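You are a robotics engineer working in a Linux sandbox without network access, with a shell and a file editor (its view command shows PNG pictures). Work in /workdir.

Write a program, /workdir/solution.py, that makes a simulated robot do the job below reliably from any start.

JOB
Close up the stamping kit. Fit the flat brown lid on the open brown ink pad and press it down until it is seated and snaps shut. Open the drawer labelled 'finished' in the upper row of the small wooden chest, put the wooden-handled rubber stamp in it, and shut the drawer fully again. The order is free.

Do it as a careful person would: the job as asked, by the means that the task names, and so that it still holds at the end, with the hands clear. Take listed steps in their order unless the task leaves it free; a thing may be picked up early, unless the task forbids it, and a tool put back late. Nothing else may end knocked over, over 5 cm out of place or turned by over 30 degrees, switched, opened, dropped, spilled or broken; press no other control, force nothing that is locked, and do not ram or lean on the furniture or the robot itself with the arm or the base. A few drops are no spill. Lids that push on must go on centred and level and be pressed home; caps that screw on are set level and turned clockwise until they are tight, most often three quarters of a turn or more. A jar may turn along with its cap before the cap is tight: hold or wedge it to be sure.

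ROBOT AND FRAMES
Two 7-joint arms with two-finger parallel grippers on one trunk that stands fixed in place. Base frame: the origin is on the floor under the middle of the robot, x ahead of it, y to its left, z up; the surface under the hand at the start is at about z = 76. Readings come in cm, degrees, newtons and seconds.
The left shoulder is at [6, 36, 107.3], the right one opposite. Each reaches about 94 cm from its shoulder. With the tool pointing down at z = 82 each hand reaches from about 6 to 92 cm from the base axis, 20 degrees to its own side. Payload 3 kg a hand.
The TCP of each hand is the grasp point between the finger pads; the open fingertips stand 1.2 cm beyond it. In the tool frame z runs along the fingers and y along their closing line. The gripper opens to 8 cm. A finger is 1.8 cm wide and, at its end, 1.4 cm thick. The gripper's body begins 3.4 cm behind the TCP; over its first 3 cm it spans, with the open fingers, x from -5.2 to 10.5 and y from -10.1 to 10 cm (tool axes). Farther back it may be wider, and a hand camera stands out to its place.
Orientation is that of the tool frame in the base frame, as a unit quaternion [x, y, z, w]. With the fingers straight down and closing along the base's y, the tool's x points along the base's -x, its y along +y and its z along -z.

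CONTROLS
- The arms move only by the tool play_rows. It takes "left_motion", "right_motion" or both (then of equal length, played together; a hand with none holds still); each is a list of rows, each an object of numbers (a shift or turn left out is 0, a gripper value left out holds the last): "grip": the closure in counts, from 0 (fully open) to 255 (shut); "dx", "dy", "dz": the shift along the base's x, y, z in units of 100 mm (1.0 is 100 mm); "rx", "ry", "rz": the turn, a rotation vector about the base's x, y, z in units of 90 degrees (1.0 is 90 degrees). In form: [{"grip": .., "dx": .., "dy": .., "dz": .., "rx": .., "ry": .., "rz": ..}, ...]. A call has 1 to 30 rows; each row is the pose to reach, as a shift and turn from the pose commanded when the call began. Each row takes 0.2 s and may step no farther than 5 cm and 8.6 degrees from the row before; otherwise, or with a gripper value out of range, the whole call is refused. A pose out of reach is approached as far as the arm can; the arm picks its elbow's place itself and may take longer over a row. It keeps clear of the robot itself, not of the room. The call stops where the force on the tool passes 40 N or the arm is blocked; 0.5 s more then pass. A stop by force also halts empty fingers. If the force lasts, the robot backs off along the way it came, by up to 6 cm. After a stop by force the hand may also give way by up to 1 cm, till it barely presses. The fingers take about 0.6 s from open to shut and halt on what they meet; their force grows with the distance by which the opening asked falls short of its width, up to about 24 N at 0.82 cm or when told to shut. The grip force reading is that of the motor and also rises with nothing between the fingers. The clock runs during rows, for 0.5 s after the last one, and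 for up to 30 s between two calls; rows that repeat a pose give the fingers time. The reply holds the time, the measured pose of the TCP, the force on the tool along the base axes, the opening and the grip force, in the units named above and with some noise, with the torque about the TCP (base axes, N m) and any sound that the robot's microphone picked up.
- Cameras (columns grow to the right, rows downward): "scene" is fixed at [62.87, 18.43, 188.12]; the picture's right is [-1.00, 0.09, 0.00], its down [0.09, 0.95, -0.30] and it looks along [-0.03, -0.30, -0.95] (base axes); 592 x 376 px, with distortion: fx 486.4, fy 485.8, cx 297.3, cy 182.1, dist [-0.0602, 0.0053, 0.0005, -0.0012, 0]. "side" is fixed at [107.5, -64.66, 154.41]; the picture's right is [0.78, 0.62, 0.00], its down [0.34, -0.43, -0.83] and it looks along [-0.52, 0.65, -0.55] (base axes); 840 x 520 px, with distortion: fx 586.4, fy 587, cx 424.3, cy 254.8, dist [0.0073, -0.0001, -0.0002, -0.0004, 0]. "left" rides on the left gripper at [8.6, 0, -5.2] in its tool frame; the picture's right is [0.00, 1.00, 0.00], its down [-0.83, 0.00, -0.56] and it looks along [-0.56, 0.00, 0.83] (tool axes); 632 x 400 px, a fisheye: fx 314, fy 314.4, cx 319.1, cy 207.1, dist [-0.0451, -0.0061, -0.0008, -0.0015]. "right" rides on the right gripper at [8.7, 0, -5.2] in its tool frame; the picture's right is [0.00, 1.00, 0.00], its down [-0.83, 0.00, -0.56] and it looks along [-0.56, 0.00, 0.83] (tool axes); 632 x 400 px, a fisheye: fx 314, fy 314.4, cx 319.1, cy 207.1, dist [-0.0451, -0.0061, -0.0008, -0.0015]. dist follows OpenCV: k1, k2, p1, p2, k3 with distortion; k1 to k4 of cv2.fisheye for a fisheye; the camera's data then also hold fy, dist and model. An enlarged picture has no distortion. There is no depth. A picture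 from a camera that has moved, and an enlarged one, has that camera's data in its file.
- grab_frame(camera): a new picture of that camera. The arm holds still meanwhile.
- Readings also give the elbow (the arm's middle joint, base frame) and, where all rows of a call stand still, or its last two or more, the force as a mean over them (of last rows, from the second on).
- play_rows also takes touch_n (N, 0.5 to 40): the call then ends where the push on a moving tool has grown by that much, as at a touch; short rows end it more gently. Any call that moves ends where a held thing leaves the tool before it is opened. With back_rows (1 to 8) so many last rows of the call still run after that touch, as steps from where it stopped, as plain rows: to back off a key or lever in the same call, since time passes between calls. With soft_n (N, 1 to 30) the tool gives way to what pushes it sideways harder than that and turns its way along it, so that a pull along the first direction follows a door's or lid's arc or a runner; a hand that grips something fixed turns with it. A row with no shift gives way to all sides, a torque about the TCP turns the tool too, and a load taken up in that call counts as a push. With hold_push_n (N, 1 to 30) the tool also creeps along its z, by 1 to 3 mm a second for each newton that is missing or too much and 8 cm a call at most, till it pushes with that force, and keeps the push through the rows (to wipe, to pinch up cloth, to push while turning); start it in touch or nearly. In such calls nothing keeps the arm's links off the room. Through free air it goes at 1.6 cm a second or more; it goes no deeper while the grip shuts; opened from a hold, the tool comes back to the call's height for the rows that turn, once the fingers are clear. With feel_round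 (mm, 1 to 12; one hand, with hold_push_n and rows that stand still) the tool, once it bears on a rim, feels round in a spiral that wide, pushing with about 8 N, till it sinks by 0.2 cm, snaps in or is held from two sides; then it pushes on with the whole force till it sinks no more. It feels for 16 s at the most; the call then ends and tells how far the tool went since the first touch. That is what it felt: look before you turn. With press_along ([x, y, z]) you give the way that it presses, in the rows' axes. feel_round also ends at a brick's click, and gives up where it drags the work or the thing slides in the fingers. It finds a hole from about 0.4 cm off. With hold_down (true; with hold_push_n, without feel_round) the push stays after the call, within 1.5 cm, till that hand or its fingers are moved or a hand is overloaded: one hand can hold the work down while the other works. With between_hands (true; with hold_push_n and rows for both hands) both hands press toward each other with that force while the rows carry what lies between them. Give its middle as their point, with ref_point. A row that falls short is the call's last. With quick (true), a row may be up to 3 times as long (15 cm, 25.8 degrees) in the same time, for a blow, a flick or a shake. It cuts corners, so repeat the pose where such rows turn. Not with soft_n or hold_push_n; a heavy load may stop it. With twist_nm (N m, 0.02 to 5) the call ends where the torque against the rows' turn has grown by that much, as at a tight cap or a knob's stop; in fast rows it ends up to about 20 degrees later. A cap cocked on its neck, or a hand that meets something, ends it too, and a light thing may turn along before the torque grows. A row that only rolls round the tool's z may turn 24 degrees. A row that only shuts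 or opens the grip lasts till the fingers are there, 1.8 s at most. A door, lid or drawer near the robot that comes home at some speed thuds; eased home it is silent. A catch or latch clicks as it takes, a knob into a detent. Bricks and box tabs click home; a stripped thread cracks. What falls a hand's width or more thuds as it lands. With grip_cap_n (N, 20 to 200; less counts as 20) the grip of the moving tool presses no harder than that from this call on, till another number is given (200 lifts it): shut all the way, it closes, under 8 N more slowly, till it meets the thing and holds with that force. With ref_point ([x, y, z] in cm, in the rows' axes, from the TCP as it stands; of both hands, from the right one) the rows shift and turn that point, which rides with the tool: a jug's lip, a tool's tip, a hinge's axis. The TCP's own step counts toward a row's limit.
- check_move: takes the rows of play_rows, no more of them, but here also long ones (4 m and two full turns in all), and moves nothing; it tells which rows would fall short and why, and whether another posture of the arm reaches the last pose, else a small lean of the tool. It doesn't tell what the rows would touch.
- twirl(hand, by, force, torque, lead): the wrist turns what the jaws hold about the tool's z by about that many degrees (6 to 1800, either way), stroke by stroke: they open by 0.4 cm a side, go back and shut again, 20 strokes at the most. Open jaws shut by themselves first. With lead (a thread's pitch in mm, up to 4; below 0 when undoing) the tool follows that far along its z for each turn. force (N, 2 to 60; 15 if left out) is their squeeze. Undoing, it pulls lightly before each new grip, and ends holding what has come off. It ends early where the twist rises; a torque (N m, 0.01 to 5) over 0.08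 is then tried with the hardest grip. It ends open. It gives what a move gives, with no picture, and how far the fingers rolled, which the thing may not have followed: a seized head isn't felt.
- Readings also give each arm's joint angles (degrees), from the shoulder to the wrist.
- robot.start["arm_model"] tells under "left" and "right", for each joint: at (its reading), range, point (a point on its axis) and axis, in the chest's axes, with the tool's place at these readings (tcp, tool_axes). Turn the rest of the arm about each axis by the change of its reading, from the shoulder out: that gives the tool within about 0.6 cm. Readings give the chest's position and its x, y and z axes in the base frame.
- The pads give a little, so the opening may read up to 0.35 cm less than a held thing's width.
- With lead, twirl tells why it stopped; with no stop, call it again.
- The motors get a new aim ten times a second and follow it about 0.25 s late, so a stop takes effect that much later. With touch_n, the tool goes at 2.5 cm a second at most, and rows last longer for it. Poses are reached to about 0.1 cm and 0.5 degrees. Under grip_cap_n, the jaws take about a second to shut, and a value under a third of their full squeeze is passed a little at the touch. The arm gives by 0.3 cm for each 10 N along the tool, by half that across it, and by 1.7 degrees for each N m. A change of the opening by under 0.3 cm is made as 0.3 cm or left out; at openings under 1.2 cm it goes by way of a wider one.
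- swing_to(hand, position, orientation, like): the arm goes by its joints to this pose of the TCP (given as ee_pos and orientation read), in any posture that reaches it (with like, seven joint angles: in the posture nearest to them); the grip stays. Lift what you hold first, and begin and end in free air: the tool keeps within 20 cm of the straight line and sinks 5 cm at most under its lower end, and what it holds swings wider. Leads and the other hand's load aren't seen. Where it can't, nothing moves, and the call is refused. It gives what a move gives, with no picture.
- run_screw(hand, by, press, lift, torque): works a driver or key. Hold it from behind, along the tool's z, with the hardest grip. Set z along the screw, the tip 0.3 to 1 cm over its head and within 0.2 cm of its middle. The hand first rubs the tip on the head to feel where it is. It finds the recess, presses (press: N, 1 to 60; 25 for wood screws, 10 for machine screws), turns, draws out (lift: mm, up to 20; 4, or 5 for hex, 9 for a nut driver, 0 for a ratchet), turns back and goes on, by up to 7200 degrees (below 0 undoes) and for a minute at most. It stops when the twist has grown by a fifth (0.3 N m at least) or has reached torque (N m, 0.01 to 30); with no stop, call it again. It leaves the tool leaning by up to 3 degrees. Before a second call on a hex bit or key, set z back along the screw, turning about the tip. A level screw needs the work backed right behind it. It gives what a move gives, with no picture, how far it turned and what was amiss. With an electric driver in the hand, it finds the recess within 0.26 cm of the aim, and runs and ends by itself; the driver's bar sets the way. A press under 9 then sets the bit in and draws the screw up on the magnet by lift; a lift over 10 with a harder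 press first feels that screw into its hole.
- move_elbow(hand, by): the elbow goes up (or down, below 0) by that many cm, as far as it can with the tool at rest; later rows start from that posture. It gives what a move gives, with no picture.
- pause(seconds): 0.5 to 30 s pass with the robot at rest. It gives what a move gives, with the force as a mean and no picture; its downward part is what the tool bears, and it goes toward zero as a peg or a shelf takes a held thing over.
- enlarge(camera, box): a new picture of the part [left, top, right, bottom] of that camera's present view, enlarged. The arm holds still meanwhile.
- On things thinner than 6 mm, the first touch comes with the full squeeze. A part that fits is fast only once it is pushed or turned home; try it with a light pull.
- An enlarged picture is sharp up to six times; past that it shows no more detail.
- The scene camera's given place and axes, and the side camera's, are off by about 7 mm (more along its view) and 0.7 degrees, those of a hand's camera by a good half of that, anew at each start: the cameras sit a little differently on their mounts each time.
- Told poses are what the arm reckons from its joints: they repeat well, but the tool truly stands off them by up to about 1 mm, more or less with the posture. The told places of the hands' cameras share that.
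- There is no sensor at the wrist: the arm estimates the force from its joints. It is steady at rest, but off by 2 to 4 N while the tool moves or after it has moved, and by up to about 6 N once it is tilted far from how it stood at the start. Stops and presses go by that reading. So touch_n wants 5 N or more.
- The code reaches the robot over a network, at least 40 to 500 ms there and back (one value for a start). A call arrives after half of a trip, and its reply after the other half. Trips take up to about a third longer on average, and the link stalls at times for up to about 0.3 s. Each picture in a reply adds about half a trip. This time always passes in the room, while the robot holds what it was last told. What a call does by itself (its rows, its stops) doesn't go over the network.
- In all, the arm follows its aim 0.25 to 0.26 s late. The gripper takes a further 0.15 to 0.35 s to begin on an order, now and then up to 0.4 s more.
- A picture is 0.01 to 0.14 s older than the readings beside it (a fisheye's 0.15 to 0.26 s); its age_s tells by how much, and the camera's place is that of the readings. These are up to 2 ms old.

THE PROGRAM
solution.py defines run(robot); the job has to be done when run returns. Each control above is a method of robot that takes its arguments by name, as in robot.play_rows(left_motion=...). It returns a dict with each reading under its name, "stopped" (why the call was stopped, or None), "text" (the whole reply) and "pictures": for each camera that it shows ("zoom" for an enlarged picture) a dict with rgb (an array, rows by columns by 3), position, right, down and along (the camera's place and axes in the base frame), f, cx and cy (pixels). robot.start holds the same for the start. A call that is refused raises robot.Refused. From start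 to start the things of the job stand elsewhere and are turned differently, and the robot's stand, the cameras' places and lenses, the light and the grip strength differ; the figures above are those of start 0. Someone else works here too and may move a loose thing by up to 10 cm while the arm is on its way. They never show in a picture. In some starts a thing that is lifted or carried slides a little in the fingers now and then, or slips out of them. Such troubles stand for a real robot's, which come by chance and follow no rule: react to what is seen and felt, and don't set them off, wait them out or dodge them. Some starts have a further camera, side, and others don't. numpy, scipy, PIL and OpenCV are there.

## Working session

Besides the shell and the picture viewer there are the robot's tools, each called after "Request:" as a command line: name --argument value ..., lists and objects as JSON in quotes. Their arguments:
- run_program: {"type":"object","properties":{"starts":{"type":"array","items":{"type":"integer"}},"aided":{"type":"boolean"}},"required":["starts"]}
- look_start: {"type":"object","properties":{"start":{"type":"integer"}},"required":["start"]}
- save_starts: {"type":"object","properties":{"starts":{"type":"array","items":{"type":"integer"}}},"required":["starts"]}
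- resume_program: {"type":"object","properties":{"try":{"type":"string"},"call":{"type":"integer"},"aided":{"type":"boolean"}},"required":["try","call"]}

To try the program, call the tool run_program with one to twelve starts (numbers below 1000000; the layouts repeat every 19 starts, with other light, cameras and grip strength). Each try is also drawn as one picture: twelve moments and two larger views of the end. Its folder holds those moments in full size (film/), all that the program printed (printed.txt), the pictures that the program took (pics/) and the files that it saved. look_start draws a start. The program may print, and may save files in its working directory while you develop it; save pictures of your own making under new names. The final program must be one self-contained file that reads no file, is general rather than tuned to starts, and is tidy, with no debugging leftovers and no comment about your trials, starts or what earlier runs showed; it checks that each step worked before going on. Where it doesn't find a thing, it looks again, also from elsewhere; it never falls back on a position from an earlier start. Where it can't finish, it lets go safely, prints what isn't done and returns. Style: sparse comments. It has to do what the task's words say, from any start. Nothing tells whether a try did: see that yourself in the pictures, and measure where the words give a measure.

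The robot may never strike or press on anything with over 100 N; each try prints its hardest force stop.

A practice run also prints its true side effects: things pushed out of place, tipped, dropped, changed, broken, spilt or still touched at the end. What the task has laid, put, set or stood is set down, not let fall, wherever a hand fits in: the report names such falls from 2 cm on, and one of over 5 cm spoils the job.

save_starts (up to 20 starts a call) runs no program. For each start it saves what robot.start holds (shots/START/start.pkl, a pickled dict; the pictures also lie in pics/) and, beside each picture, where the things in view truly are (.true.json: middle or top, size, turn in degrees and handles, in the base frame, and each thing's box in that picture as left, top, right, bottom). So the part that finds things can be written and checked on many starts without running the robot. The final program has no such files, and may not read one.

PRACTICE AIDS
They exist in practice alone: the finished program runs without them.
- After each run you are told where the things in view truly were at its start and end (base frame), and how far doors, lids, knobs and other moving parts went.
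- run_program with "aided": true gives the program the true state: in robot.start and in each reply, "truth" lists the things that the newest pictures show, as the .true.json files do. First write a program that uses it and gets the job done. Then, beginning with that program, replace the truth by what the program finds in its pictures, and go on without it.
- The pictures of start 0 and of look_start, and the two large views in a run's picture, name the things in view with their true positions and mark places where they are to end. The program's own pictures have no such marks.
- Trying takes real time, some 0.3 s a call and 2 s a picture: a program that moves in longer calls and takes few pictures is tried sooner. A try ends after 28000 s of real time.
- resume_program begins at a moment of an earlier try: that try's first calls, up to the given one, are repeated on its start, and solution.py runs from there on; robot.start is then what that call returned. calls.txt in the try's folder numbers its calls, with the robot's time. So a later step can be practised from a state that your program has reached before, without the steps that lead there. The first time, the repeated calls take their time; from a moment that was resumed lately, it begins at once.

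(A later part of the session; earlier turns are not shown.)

View /workdir/tmp/m_scene0.png

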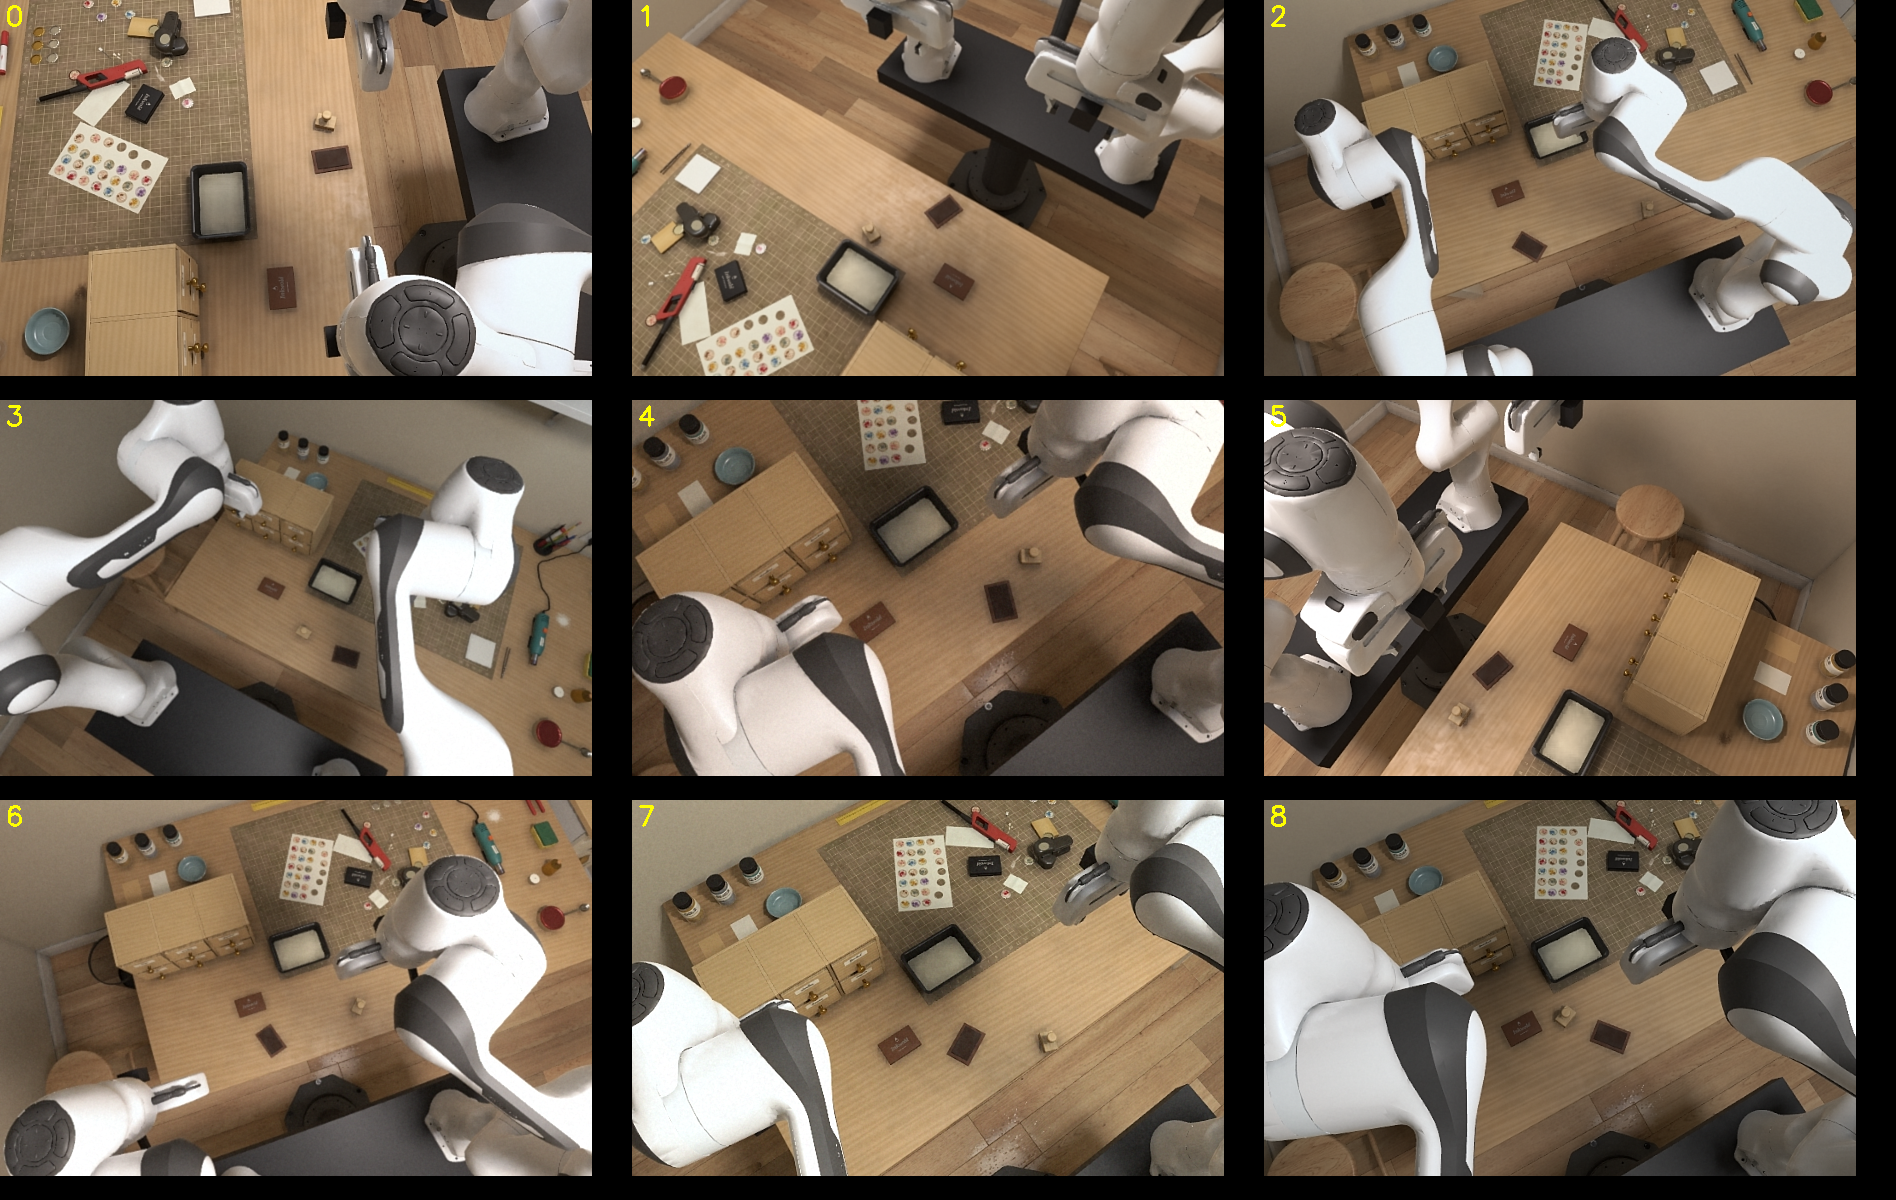

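View /workdir/tmp/m_scene1.png

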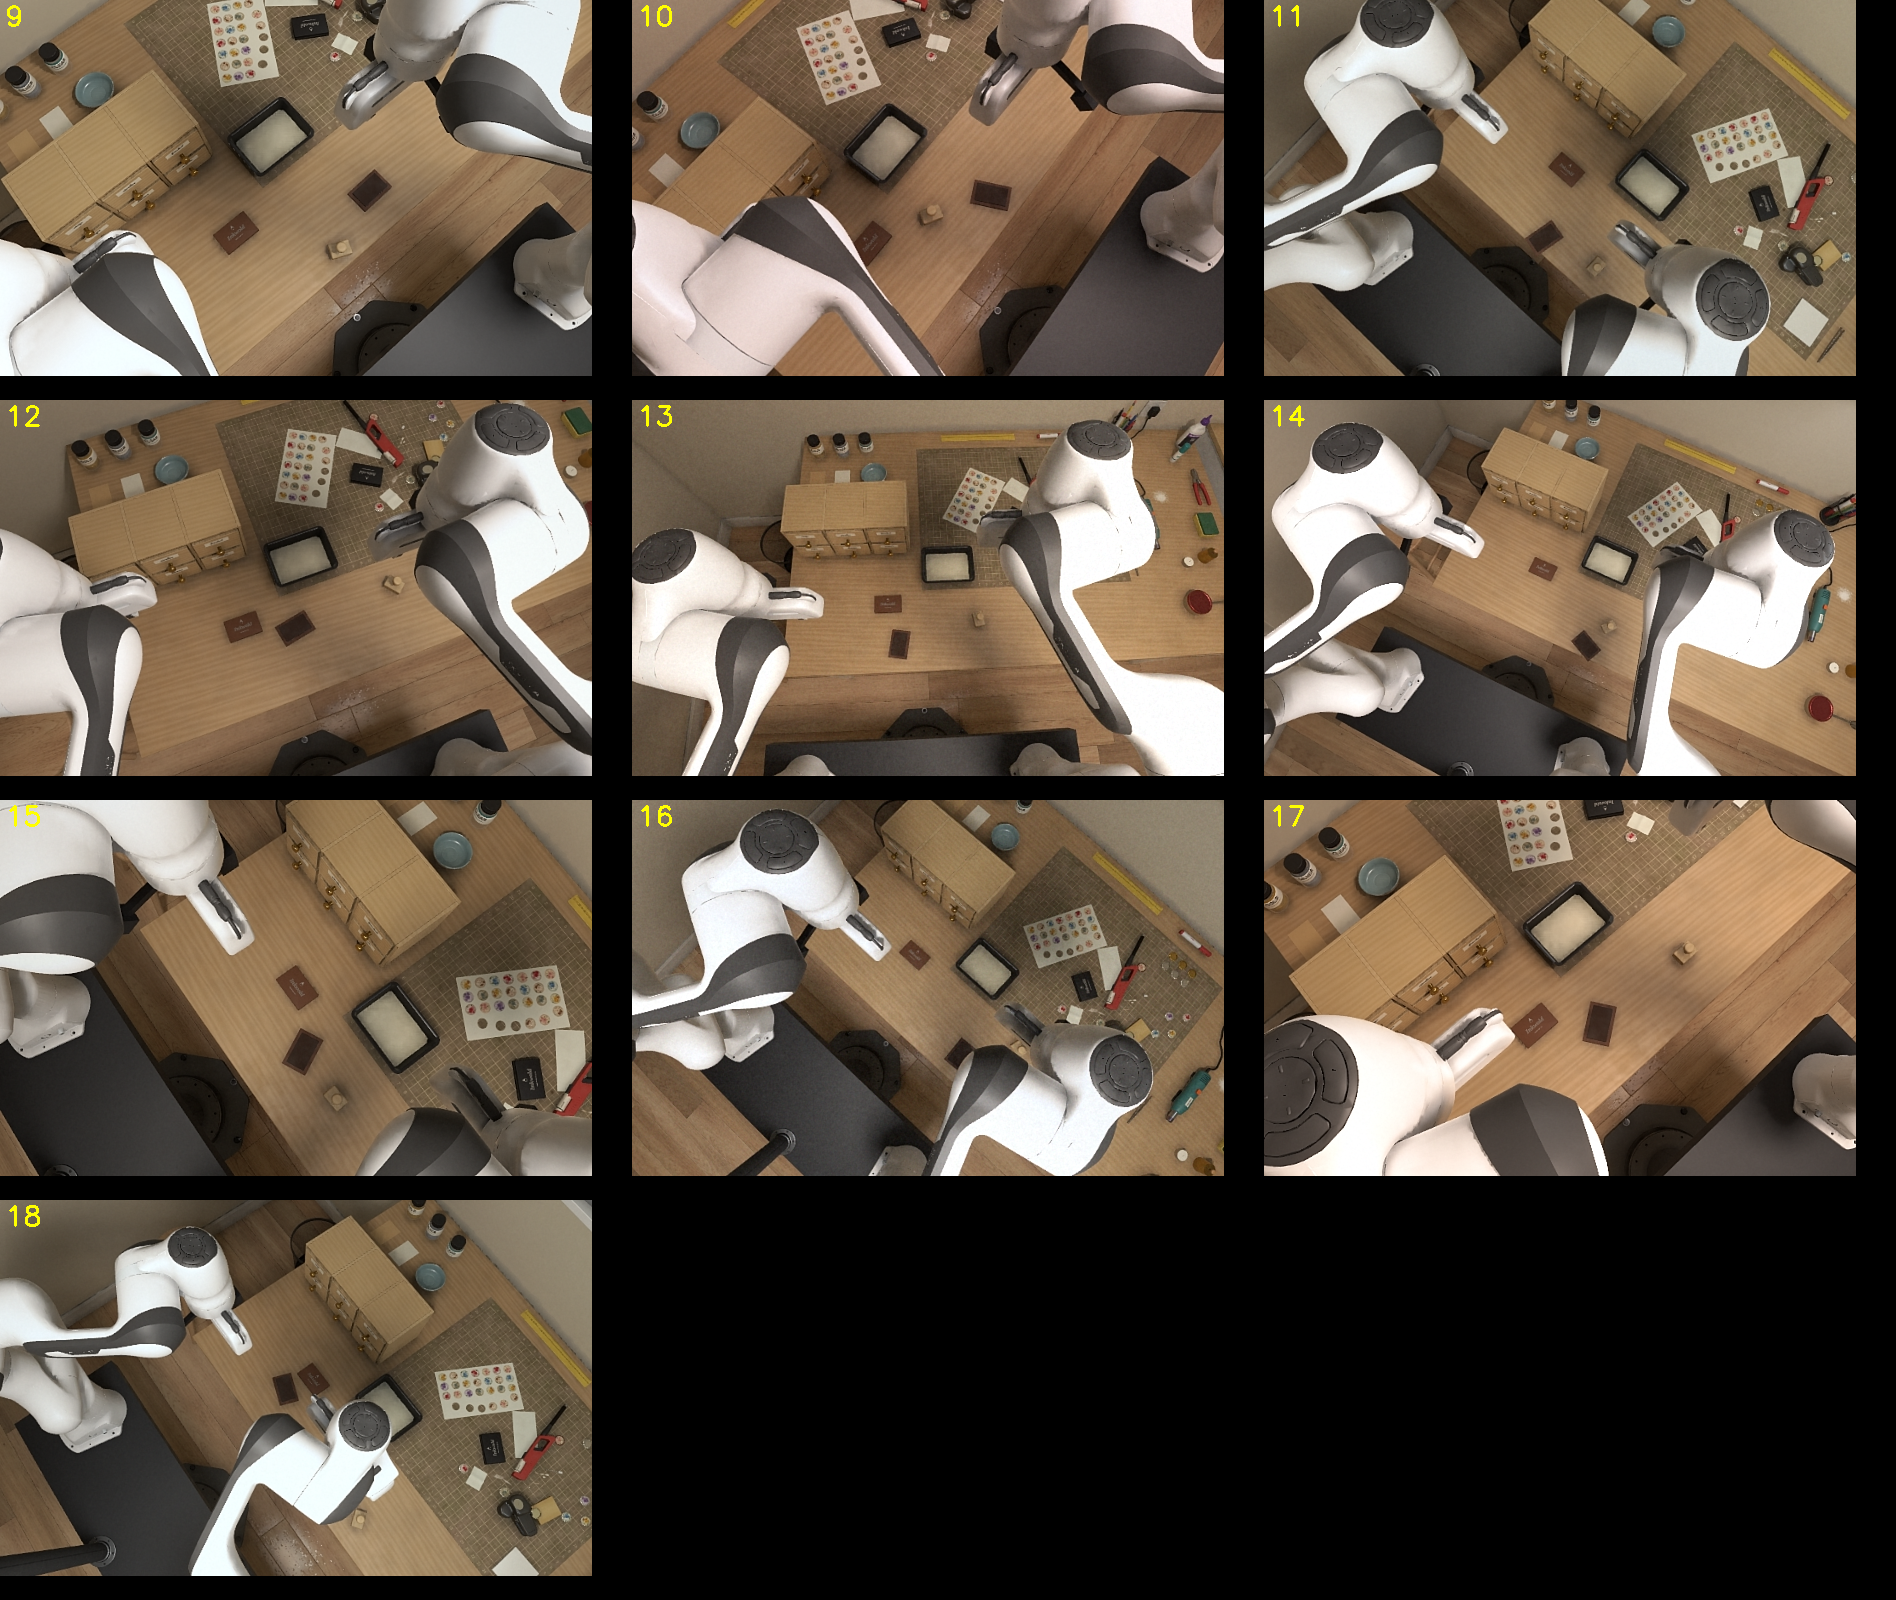

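View /workdir/tmp/m_left0.png

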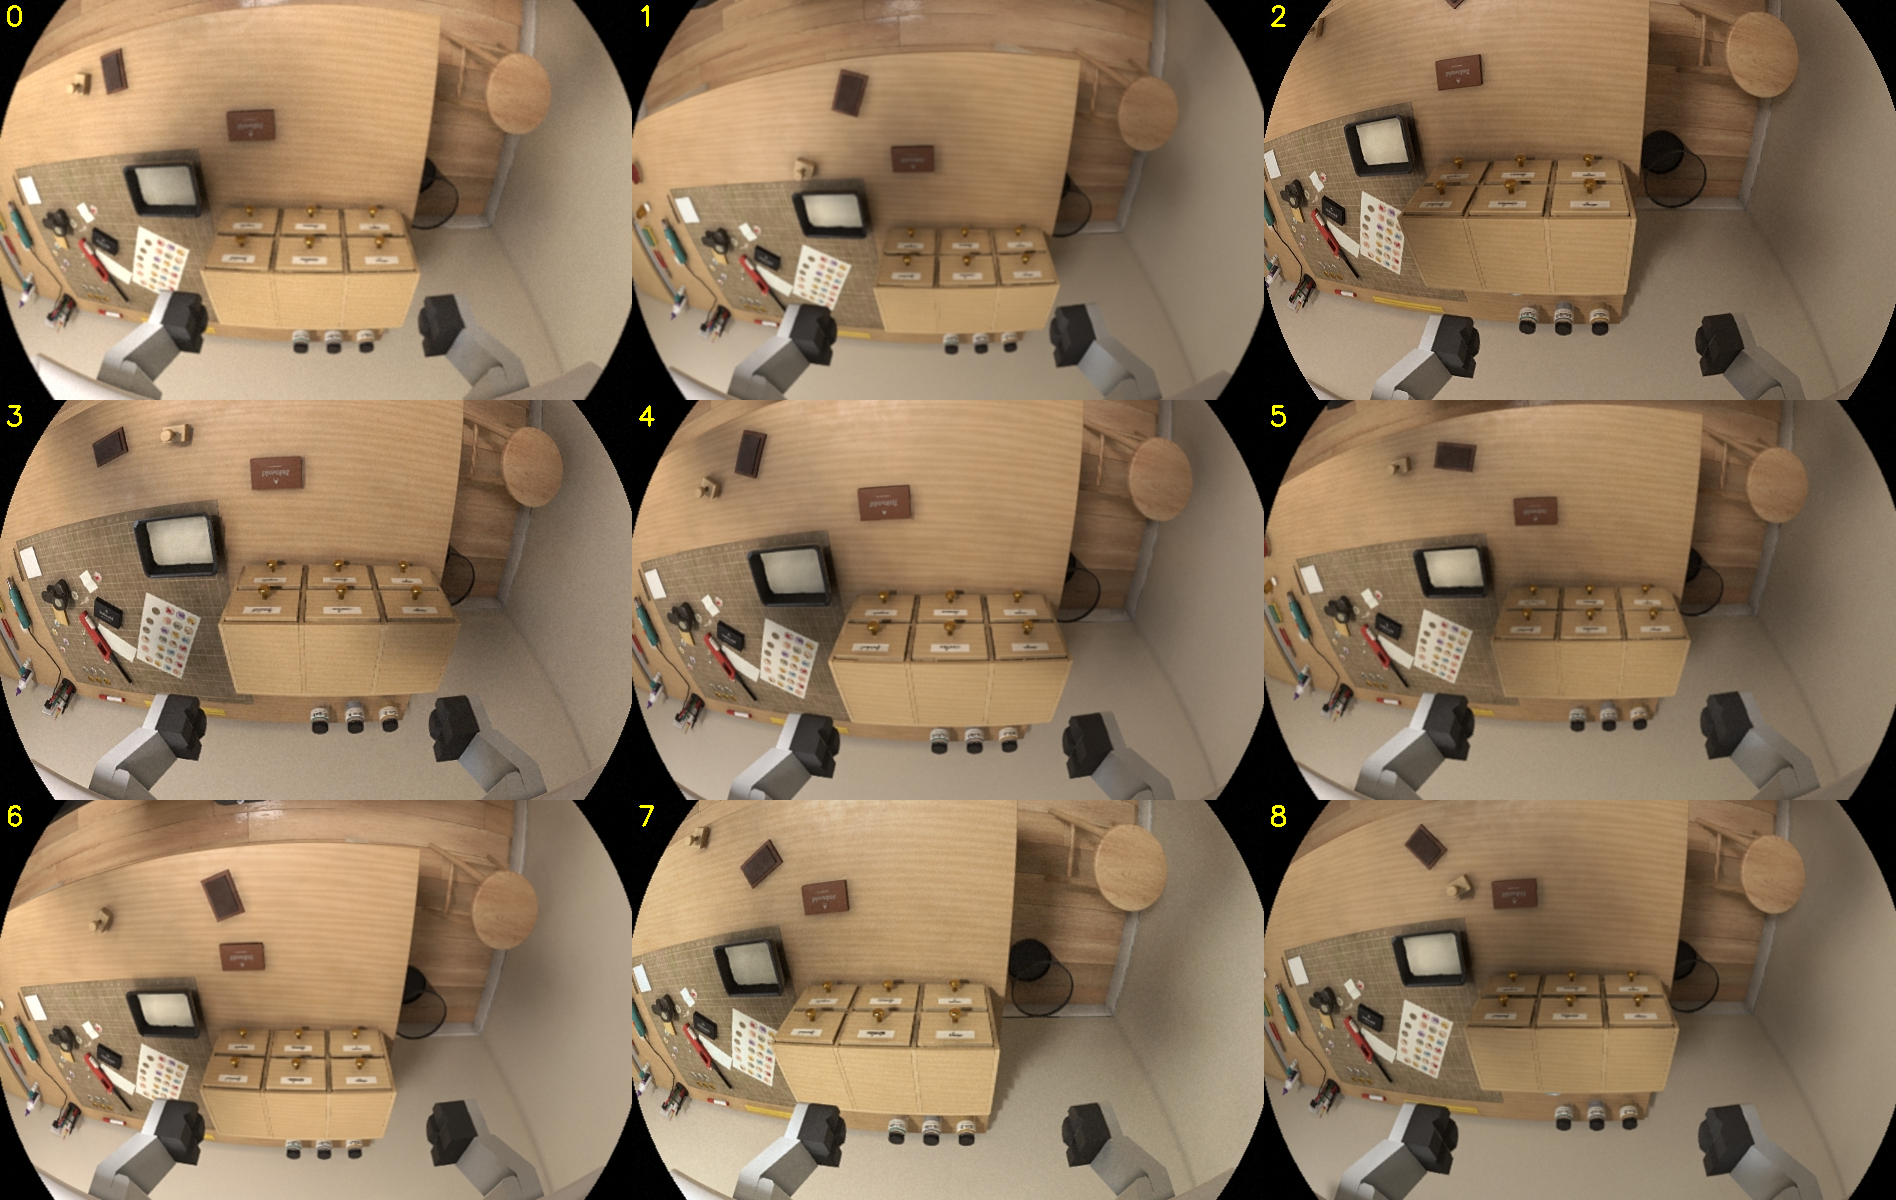

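View /workdir/tmp/m_right1.png

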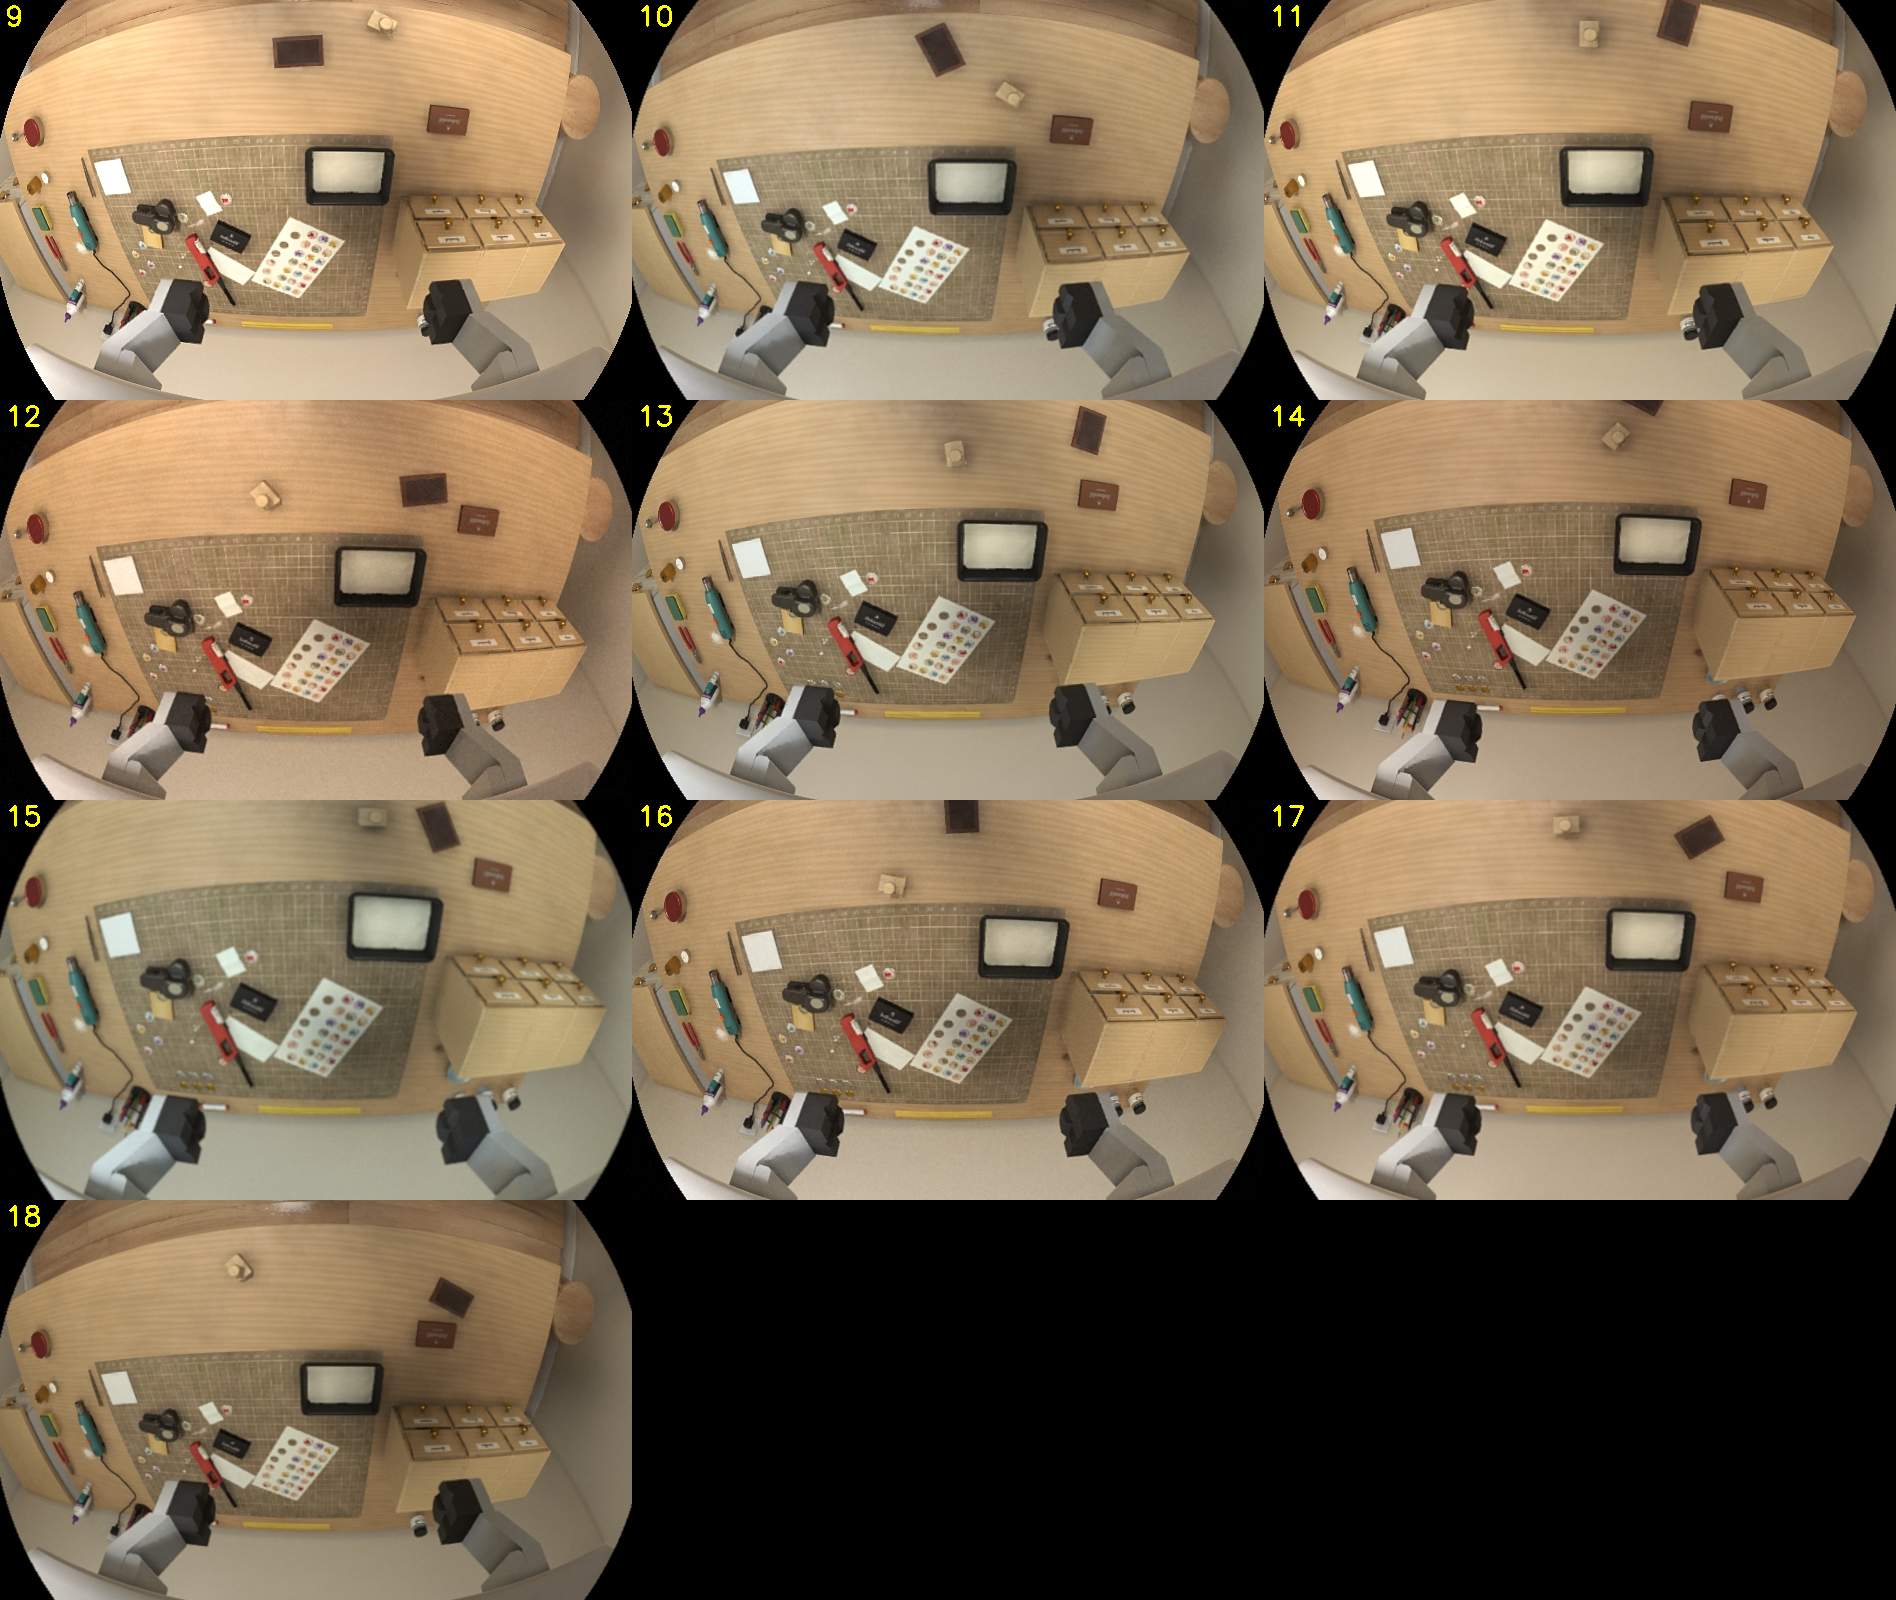

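```bash
cd /workdir; mkdir -p dev; cat > solution.py <<'E'
import numpy as np, time
from scipy.spatial.transform import Rotation as Rot
DOWN=np.diag([-1.,1,-1])
def tool(yaw,tilt=0):
    return Rot.from_euler('z',yaw,degrees=True).as_matrix()@Rot.from_euler('y',-tilt,degrees=True).as_matrix()@DOWN
class B:
    def __init__(s,r): s.r=r; s.last=r.start
    def pose(s,h): return np.array(s.last[h+'_ee_pos']),Rot.from_quat(s.last[h+'_orientation']).as_matrix()
    def move(s,h,p,R=None,grip=None,step=4.,**kw):
        while True:
            p0,R0=s.pose(h)
            d=np.array(p)-p0; rv=Rot.from_matrix((R0 if R is None else R)@R0.T).as_rotvec(degrees=True)
            n=int(max(1,np.ceil(np.linalg.norm(d)/step),np.ceil(np.linalg.norm(rv)/8)))
            rows=[]
            for i in list(range(1,min(n,29)+1))+[min(n,29)]:
                a=d*i/n/10;b=rv*i/n/90
                row=dict(dx=a[0],dy=a[1],dz=a[2],rx=b[0],ry=b[1],rz=b[2])
                if grip is not None: row['grip']=grip
                rows.append({k:float(v) for k,v in row.items()})
            s.last=s.r.play_rows(**{h+'_motion':rows},**kw)
            print('move',h,np.round(p,2),'->',s.last[h+'_ee_pos'],s.last[h+'_orientation'],s.last['stopped'],list(s.last.get('pictures',{})),s.last[h+'_joint angles'])
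            if n<=29: return
    def look(s,h,target,dist,yaw,tilt):
        R=tool(yaw,tilt); al=R@np.array([-.56,0,.83])
        s.move(h,np.array(target)-al*dist-R@np.array([8.6,0,-5.2]),R)
        return s.r.grab_frame(camera=h)
def run(robot):
    b=B(robot)
    b.move('left',[50,30,125])
    print(b.last['text']); print(b.last.keys())
    r=b.look('right',[50,-25.1,77],25,0,-20); print(r['text'])
    b.look('right',[50,-25.1,77],18,4,0)
    r=robot.enlarge(camera='right',box=[200,110,440,310]); print(r['text']); print({k:(v if k!='rgb' else v.shape) for k,v in r['pictures']['zoom'].items()})
    b.move('right',[50,-25,100])
    b.look('right',[50.4,-34.9,79],20,-19,0)
    robot.enlarge(camera='right',box=[240,130,400,290])
    b.look('right',[50.4,-34.9,79],22,-19,30)
    robot.enlarge(camera='right',box=[240,130,400,290])
    b.move('right',[45,-30,115],tool(0))
    b.look('left',[64,6,77],20,-90,0)
    robot.enlarge(camera='left',box=[200,110,440,310])
    b.move('left',[55,10,105])
    b.look('left',[84,15,88],32,0,30)
    robot.enlarge(camera='left',box=[160,100,480,300])
    b.look('left',[84,3.7,89],22,0,50)
    robot.enlarge(camera='left',box=[200,110,440,310])
    print(robot.check_move(left_motion=[dict(dx=3.,dy=0.,dz=0.)]))
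E
```

```text
(no output)
```

Request:
run_program --starts '[0]' --aided true

```text
start 0: the program ran to its end; ended at 29 s after 25 calls; force stops 0; side effects: none; picture: runs/002_start0/film.png
truly, at the start (base frame, cm): dye ink pad middle [50.0, -25.1, 76.6], turned 4.0 degrees; finished drawer middle [90.1, 3.7, 89.1], slid to 0.0 (shut 0.0, open 12.0); rubber stamp middle [50.4, -34.9, 78.9], turned 161.0 degrees
truly, at the end (base frame, cm): dye ink pad middle [50.0, -25.1, 76.6], turned 4.0 degrees; finished drawer middle [90.1, 3.7, 89.1], slid to 0.0 (shut 0.0, open 12.0); rubber stamp middle [50.4, -34.9, 78.9], turned 161.0 degrees; ink pad lid middle [65.0, 5.0, 76.5], turned -90.0 degrees; circles drawer middle [90.1, 16.5, 89.1], slid to 0.0 (shut 0.0, open 12.0); magnets drawer middle [90.1, 3.7, 79.5], slid to 0.0 (shut 0.0, open 12.0); powder tray middle [77.5, -16.2, 78.3], turned -90.0 degrees; domes drawer middle [90.1, 16.5, 79.5], slid to 0.0 (shut 0.0, open 12.0); findings chest middle [92.9, 16.5, 86.0], turned -90.0 degrees; rings drawer middle [90.1, 29.3, 89.1], slid to 0.0 (shut 0.0, open 12.0); caps drawer middle [90.1, 29.3, 79.5], slid to 0.0 (shut 0.0, open 12.0)
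truly, parts that move: finished drawer slides from 0 (shut) to 120 (open) mm: 0 at the start, 0 to 0 on the way, 0 at the end; circles drawer slides from 0 (shut) to 120 (open) mm: 0 at the start, 0 to 0 on the way, 0 at the end; magnets drawer slides from 0 (shut) to 120 (open) mm: 0 at the start, 0 to 0 on the way, 0 at the end; domes drawer slides from 0 (shut) to 120 (open) mm: 0 at the start, 0 to 0 on the way, 0 at the end; rings drawer slides from 0 (shut) to 120 (open) mm: 0 at the start, 0 to 0 on the way, 0 at the end; caps drawer slides from 0 (shut) to 120 (open) mm: 0 at the start, 0 to 0 on the way, 0 at the end
61.5]
move left [ 55  10 105] -> [55.05, 9.96, 105.04] [0.706, 0.708, 0.001, 0.0] None [] [18.7, 2.5, 9.4, 118.7, -0.6, 58.8, -61.4]
move left [ 65.25  15.   101.84] -> [65.35, 15.05, 101.83] [0.0, 0.965, 0.0, 0.261] None [] [21.5, 8.1, -2.8, 126.1, -28.6, 19.0, 43.8]
move left [71.6   3.7  94.55] -> [71.56, 3.76, 94.52] [0.002, 0.907, 0.0, 0.42] None [] [49.2, 33.9, -29.4, 103.5, -77.4, 7.1, 104.9]
{'stopped': None, 'text': 'left hand would fall short: row 1 (row 1: the arm is stretched; short by 8.8 cm and 0.0 degrees; no clear posture reaches the last pose from here)', 'left hand would fall short': 'row 1 (row 1: the arm is stretched; short by 8.8 cm and 0.0 degrees; no clear posture reaches the last pose from here)', 'truth': [{'name': 'dye ink pad', 'centre': [50.0, -25.1, 76.6], 'size': [9.4, 6.2, 1.3], 'yaw': 4.0, 'tilt': 0, 'foot_top_z': [76.0, 77.3]}, {'name': 'finished drawer', 'centre': [90.1, 3.7, 89.1], 'handles': [[82.0, 3.7, 89.4]], 'moves': 'slides', 'axis': [-1.0, 0.0, 0.0], 'now': 0.0, 'shut_open': [0.0, 12.0]}, {'name': 'rubber stamp', 'centre': [50.4, -34.9, 78.9], 'size': [5.0, 3.5, 5.9], 'yaw': 161.0, 'tilt': 0, 'foot_top_z':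 [76.0, 81.9], 'handles': [[50.4, -34.9, 81.2]]}, {'name': 'ink pad lid', 'centre': [65.0, 5.0, 76.5], 'size': [9.2, 6.0, 1.1], 'yaw': -90.0, 'tilt': 0, 'foot_top_z': [76.0, 77.1]}, {'name': 'circles drawer', 'centre': [90.1, 16.5, 89.1], 'handles': [[82.0, 16.5, 89.4]], 'moves': 'slides', 'axis': [-1.0, 0.0, 0.0], 'now': 0.0, 'shut_open': [0.0, 12.0]}, {'name': 'magnets drawer', 'centre': [90.1, 3.7, 79.5], 'handles': [[82.0, 3.7, 79.8]], 'moves': 'slides', 'axis': [-1.0, 0.0, 0.0], 'now': 0.0, 'shut_open': [0.0, 12.0]}, {'name': 'powder tray', 'centre': [77.5, -16.2, 78.3], 'size': [17.0, 12.5, 4.2], 'yaw': -90.0, 'tilt': 0, 'foot_top_z': [76.2, 80.4]}, {'name': 'domes drawer', 'centre': [90.1, 16.5, 79.5], 'handles': [[82.0, 16.5, 79.8]], 'moves': 'slides', 'axis': [-1.0, 0.0, 0.0], 'now': 0.0, 'shut_open': [0.0, 12.0]}, {'name': 'findings chest', 'centre': [92.9, 16.5, 86.0], 'size': [39.2, 17.0, 20.0], 'yaw': -90.0, 'tilt': 0, 'foot_top_z': [76.0, 96.0]}, {'name': 'rings drawer', 'centre': [90.1, 29.3, 89.1], 'handles': [[82.0, 29.3, 89.4]], 'moves': 'slides', 'axis': [-1.0, 0.0, 0.0], 'now': 0.0, 'shut_open': [0.0, 12.0]}, {'name': 'caps drawer', 'centre': [90.1, 29.3, 79.5], 'handles': [[82.0, 29.3, 79.8]], 'moves': 'slides', 'axis': [-1.0, 0.0, 0.0], 'now': 0.0, 'shut_open': [0.0, 12.0]}], 'pictures': {}}
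```

```bash
cd /workdir; ls runs/002_start0 runs/002_start0/pics; cut -c1-260 runs/002_start0/printed.txt | head -70; head -c 600 runs/002_start0/calls.txt; python3 - <<'E'
import cv2,glob,numpy as np
fs=sorted(glob.glob('/workdir/runs/002_start0/pics/*.png'))
for f in fs: print(f[-16:],cv2.imread(f).shape)
E
```

```text
runs/002_start0:
calls.txt
film
film.png
pics
printed.txt
solution.py

runs/002_start0/pics:
000_left.json
000_left.png
000_right.json
000_right.png
000_scene.json
000_scene.png
000_side.json
000_side.png
003_right.json
003_right.png
006_right.json
006_right.png
007_zoom.json
007_zoom.png
010_right.json
010_right.png
011_zoom.json
011_zoom.png
014_right.json
014_right.png
015_zoom.json
015_zoom.png
019_left.json
019_left.png
020_zoom.json
020_zoom.png
024_left.json
024_left.png
025_zoom.json
025_zoom.png
027_left.json
027_left.png
028_zoom.json
028_zoom.png
move left [ 50  30 125] -> [49.97, 30.0, 125.03] [0.0, 1.0, -0.001, 0.001] None [] [10.3, -20.3, -2.1, 113.8, -0.7, 86.5, 8.4]
clock: 1.6
left_ee_pos: [49.97, 30.0, 125.03]
left_orientation: [0.0, 1.0, -0.001, 0.001]
left_ft_force: [1.0, 0.0, 1.2]
left_torque: [0.01, 0.06, -0.07]
left_opening: 8.01
left_grip_force: 0.1
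left_joint angles: [10.3, -20.3, -2.1, 113.8, -0.7, 86.5, 8.4]
left_elbow: [2.8, 36.9, 139.8]
right_ee_pos: [49.6, -22.51, 128.3]
right_orientation: [0.0, 1.0, 0.0, 0.001]
right_ft_force: [0.1, 1.1, -0.2]
right_torque: [-0.03, -0.04, -0.05]
right_opening: 8.01
right_grip_force: 0.0
right_joint angles: [5.6, -17.4, 9.4, 105.9, 2.8, 91.1, 14.7]
right_elbow: [4.2, -34.79, 139.9]
left joints allow a turn about the tool's z of: [280.0, -120.0]
chest position: [0.0, 0.01, 107.3]
chest axes: [[1.0, 0.0001, 0.0], [-0.0001, 1.0, 0.0], [0.0, 0.0, 1.0]]
dict_keys(['stopped', 'text', 'clock', 'left_ee_pos', 'left_orientation', 'left_ft_force', 'left_torque', 'left_opening', 'left_grip_force', 'left_joint angles', 'left_elbow', 'right_ee_pos', 'right_orientation', 'right_ft_force', 'right_torque', 'right_openin
move right [ 50.24 -25.1   93.46] -> [50.24, -25.11, 93.46] [-0.002, 0.985, 0.0, -0.174] None [] [4.6, 6.3, 7.8, 129.9, 3.8, 63.6, 10.0]
taken
move right [ 48.52 -25.2   86.74] -> [48.55, -25.22, 86.77] [-0.032, 0.999, -0.002, -0.002] None [] [5.9, 4.4, 8.1, 149.1, -1.7, 26.7, 11.8]
2.37 times; it has an f, cx and cy of its own
{'position': array([ 39.86, -25.8 ,  91.91]), 'right': array([-0.0646,  0.998 , -0.0032]), 'down': array([0.8274, 0.0553, 0.5589]), 'along': array([ 0.5579,  0.0334, -0.8292]), 'f': 745.3, 'cx': 313.2, 'cy': 307.5, 'age_s': 0.251, 'rgb': (632, 632, 3)}
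move right [ 50 -25 100] -> [49.98, -24.98, 99.94] [-0.032, 0.999, -0.001, 0.001] None [] [6.1, -10.7, 8.0, 142.0, 1.8, 48.5, 9.1]
move right [ 47.94 -34.05  90.4 ] -> [47.94, -34.07, 90.39] [0.163, 0.987, 0.002, 0.001] None [] [-0.8, -4.2, 3.5, 152.5, 1.0, 31.5, 20.7]
move right [ 41.18 -31.73  88.45] -> [41.17, -31.73, 88.51] [0.158, 0.953, -0.045, 0.255] None [] [-56.9, -35.7, 96.2, 163.8, 107.9, 9.0, -42.8]
move right [ 45 -30 115] -> [44.94, -30.03, 115.01] [0.003, 1.0, -0.001, 0.0] None [] [-46.5, -43.6, 42.8, 134.8, 28.2, 81.3, -16.9]
move left [64.   8.6 88.4] -> [63.89, 8.59, 88.36] [0.706, 0.708, 0.001, -0.001] None [] [19.3, 29.3, 6.5, 106.6, -4.7, 44.3, -61.5]
move left [ 55  10 105] -> [55.05, 9.96, 105.04] [0.706, 0.708, 0.001, 0.0] None [] [18.7, 2.5, 9.4, 118.7, -0.6, 58.8, -61.4]
move left [ 65.25  15.   101.84] -> [65.35, 15.05, 101.83] [0.0, 0.965, 0.0, 0.261] None [] [21.5, 8.1, -2.8, 126.1, -28.6, 19.0, 43.8]
move left [71.6   3.7  94.55] -> [71.56, 3.76, 94.52] [0.002, 0.907, 0.0, 0.42] None [] [49.2, 33.9, -29.4, 103.5, -77.4, 7.1, 104.9]
{'stopped': None, 'text': 'left hand would fall short: row 1 (row 1: the arm is stretched; short by 8.8 cm and 0.0 degrees; no clear posture reaches the last pose from here)', 'left hand would fall short': 'row 1 (row 1: the arm is stretched; short by 8.8 cm a
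1 1.6 s play_rows
2 4.2 s play_rows
3 4.3 s grab_frame
4 5.8 s play_rows
5 5.9 s grab_frame
6 6.1 s enlarge
7 7.9 s play_rows
8 9.6 s play_rows
9 9.7 s grab_frame
10 9.8 s enlarge
11 13.9 s play_rows
12 14.0 s grab_frame
13 14.2 s enlarge
14 16.7 s play_rows
15 20.0 s play_rows
16 20.1 s grab_frame
17 20.3 s enlarge
18 22.2 s play_rows
19 25.4 s play_rows
20 25.5 s grab_frame
21 25.7 s enlarge
22 28.1 s play_rows
23 28.2 s grab_frame
24 28.4 s enlarge
25 28.6 s check_move
ics/000_left.png (400, 632, 3)
cs/000_right.png (400, 632, 3)
cs/000_scene.png (376, 592, 3)
ics/000_side.png (520, 840, 3)
cs/003_right.png (400, 632, 3)
cs/006_right.png (400, 632, 3)
ics/007_zoom.png (632, 632, 3)
cs/010_right.png (400, 632, 3)
ics/011_zoom.png (632, 632, 3)
cs/014_right.png (400, 632, 3)
ics/015_zoom.png (632, 632, 3)
ics/019_left.png (400, 632, 3)
ics/020_zoom.png (632, 632, 3)
ics/024_left.png (400, 632, 3)
ics/025_zoom.png (632, 632, 3)
ics/027_left.png (400, 632, 3)
ics/028_zoom.png (632, 632, 3)
```

```bash
cd /workdir; cat > dev/mont.py <<'E'
import cv2,sys,numpy as np,os
def mont(ims,cols,out,w=None,names=None):
    if w: ims=[cv2.resize(i,(w,int(i.shape[0]*w/i.shape[1])),interpolation=cv2.INTER_AREA if i.shape[1]>w else cv2.INTER_CUBIC) for i in ims]
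    W=max(i.shape[1] for i in ims); rows=[]
    for k in range(0,len(ims),cols):
        sub=ims[k:k+cols]; H=max(i.shape[0] for i in sub); r=np.zeros((H,W*cols,3),np.uint8)
        for j,i in enumerate(sub):
            r[:i.shape[0],j*W:j*W+i.shape[1]]=i if i.ndim==3 else i[...,None]
            if names: cv2.putText(r,str(names[k+j]),(j*W+3,14),0,0.5,(0,255,255),1)
        rows.append(r)
    cv2.imwrite(out,np.vstack(rows))
if __name__=='__main__':
    out,cols,w=sys.argv[1],int(sys.argv[2]),int(sys.argv[3]); fs=sys.argv[4:]
    mont([cv2.imread(f) for f in fs],cols,out,w,[os.path.basename(f)[:-4] for f in fs])
E
P=runs/002_start0/pics; python3 dev/mont.py tmp/a.png 3 560 $P/007_zoom.png $P/011_zoom.png $P/015_zoom.png $P/020_zoom.png $P/025_zoom.png $P/028_zoom.png;  python3 dev/mont.py tmp/b.png 2 632 $P/003_right.png $P/006_right.png $P/024_left.png $P/027_left.png
```

```text
(no output)
```

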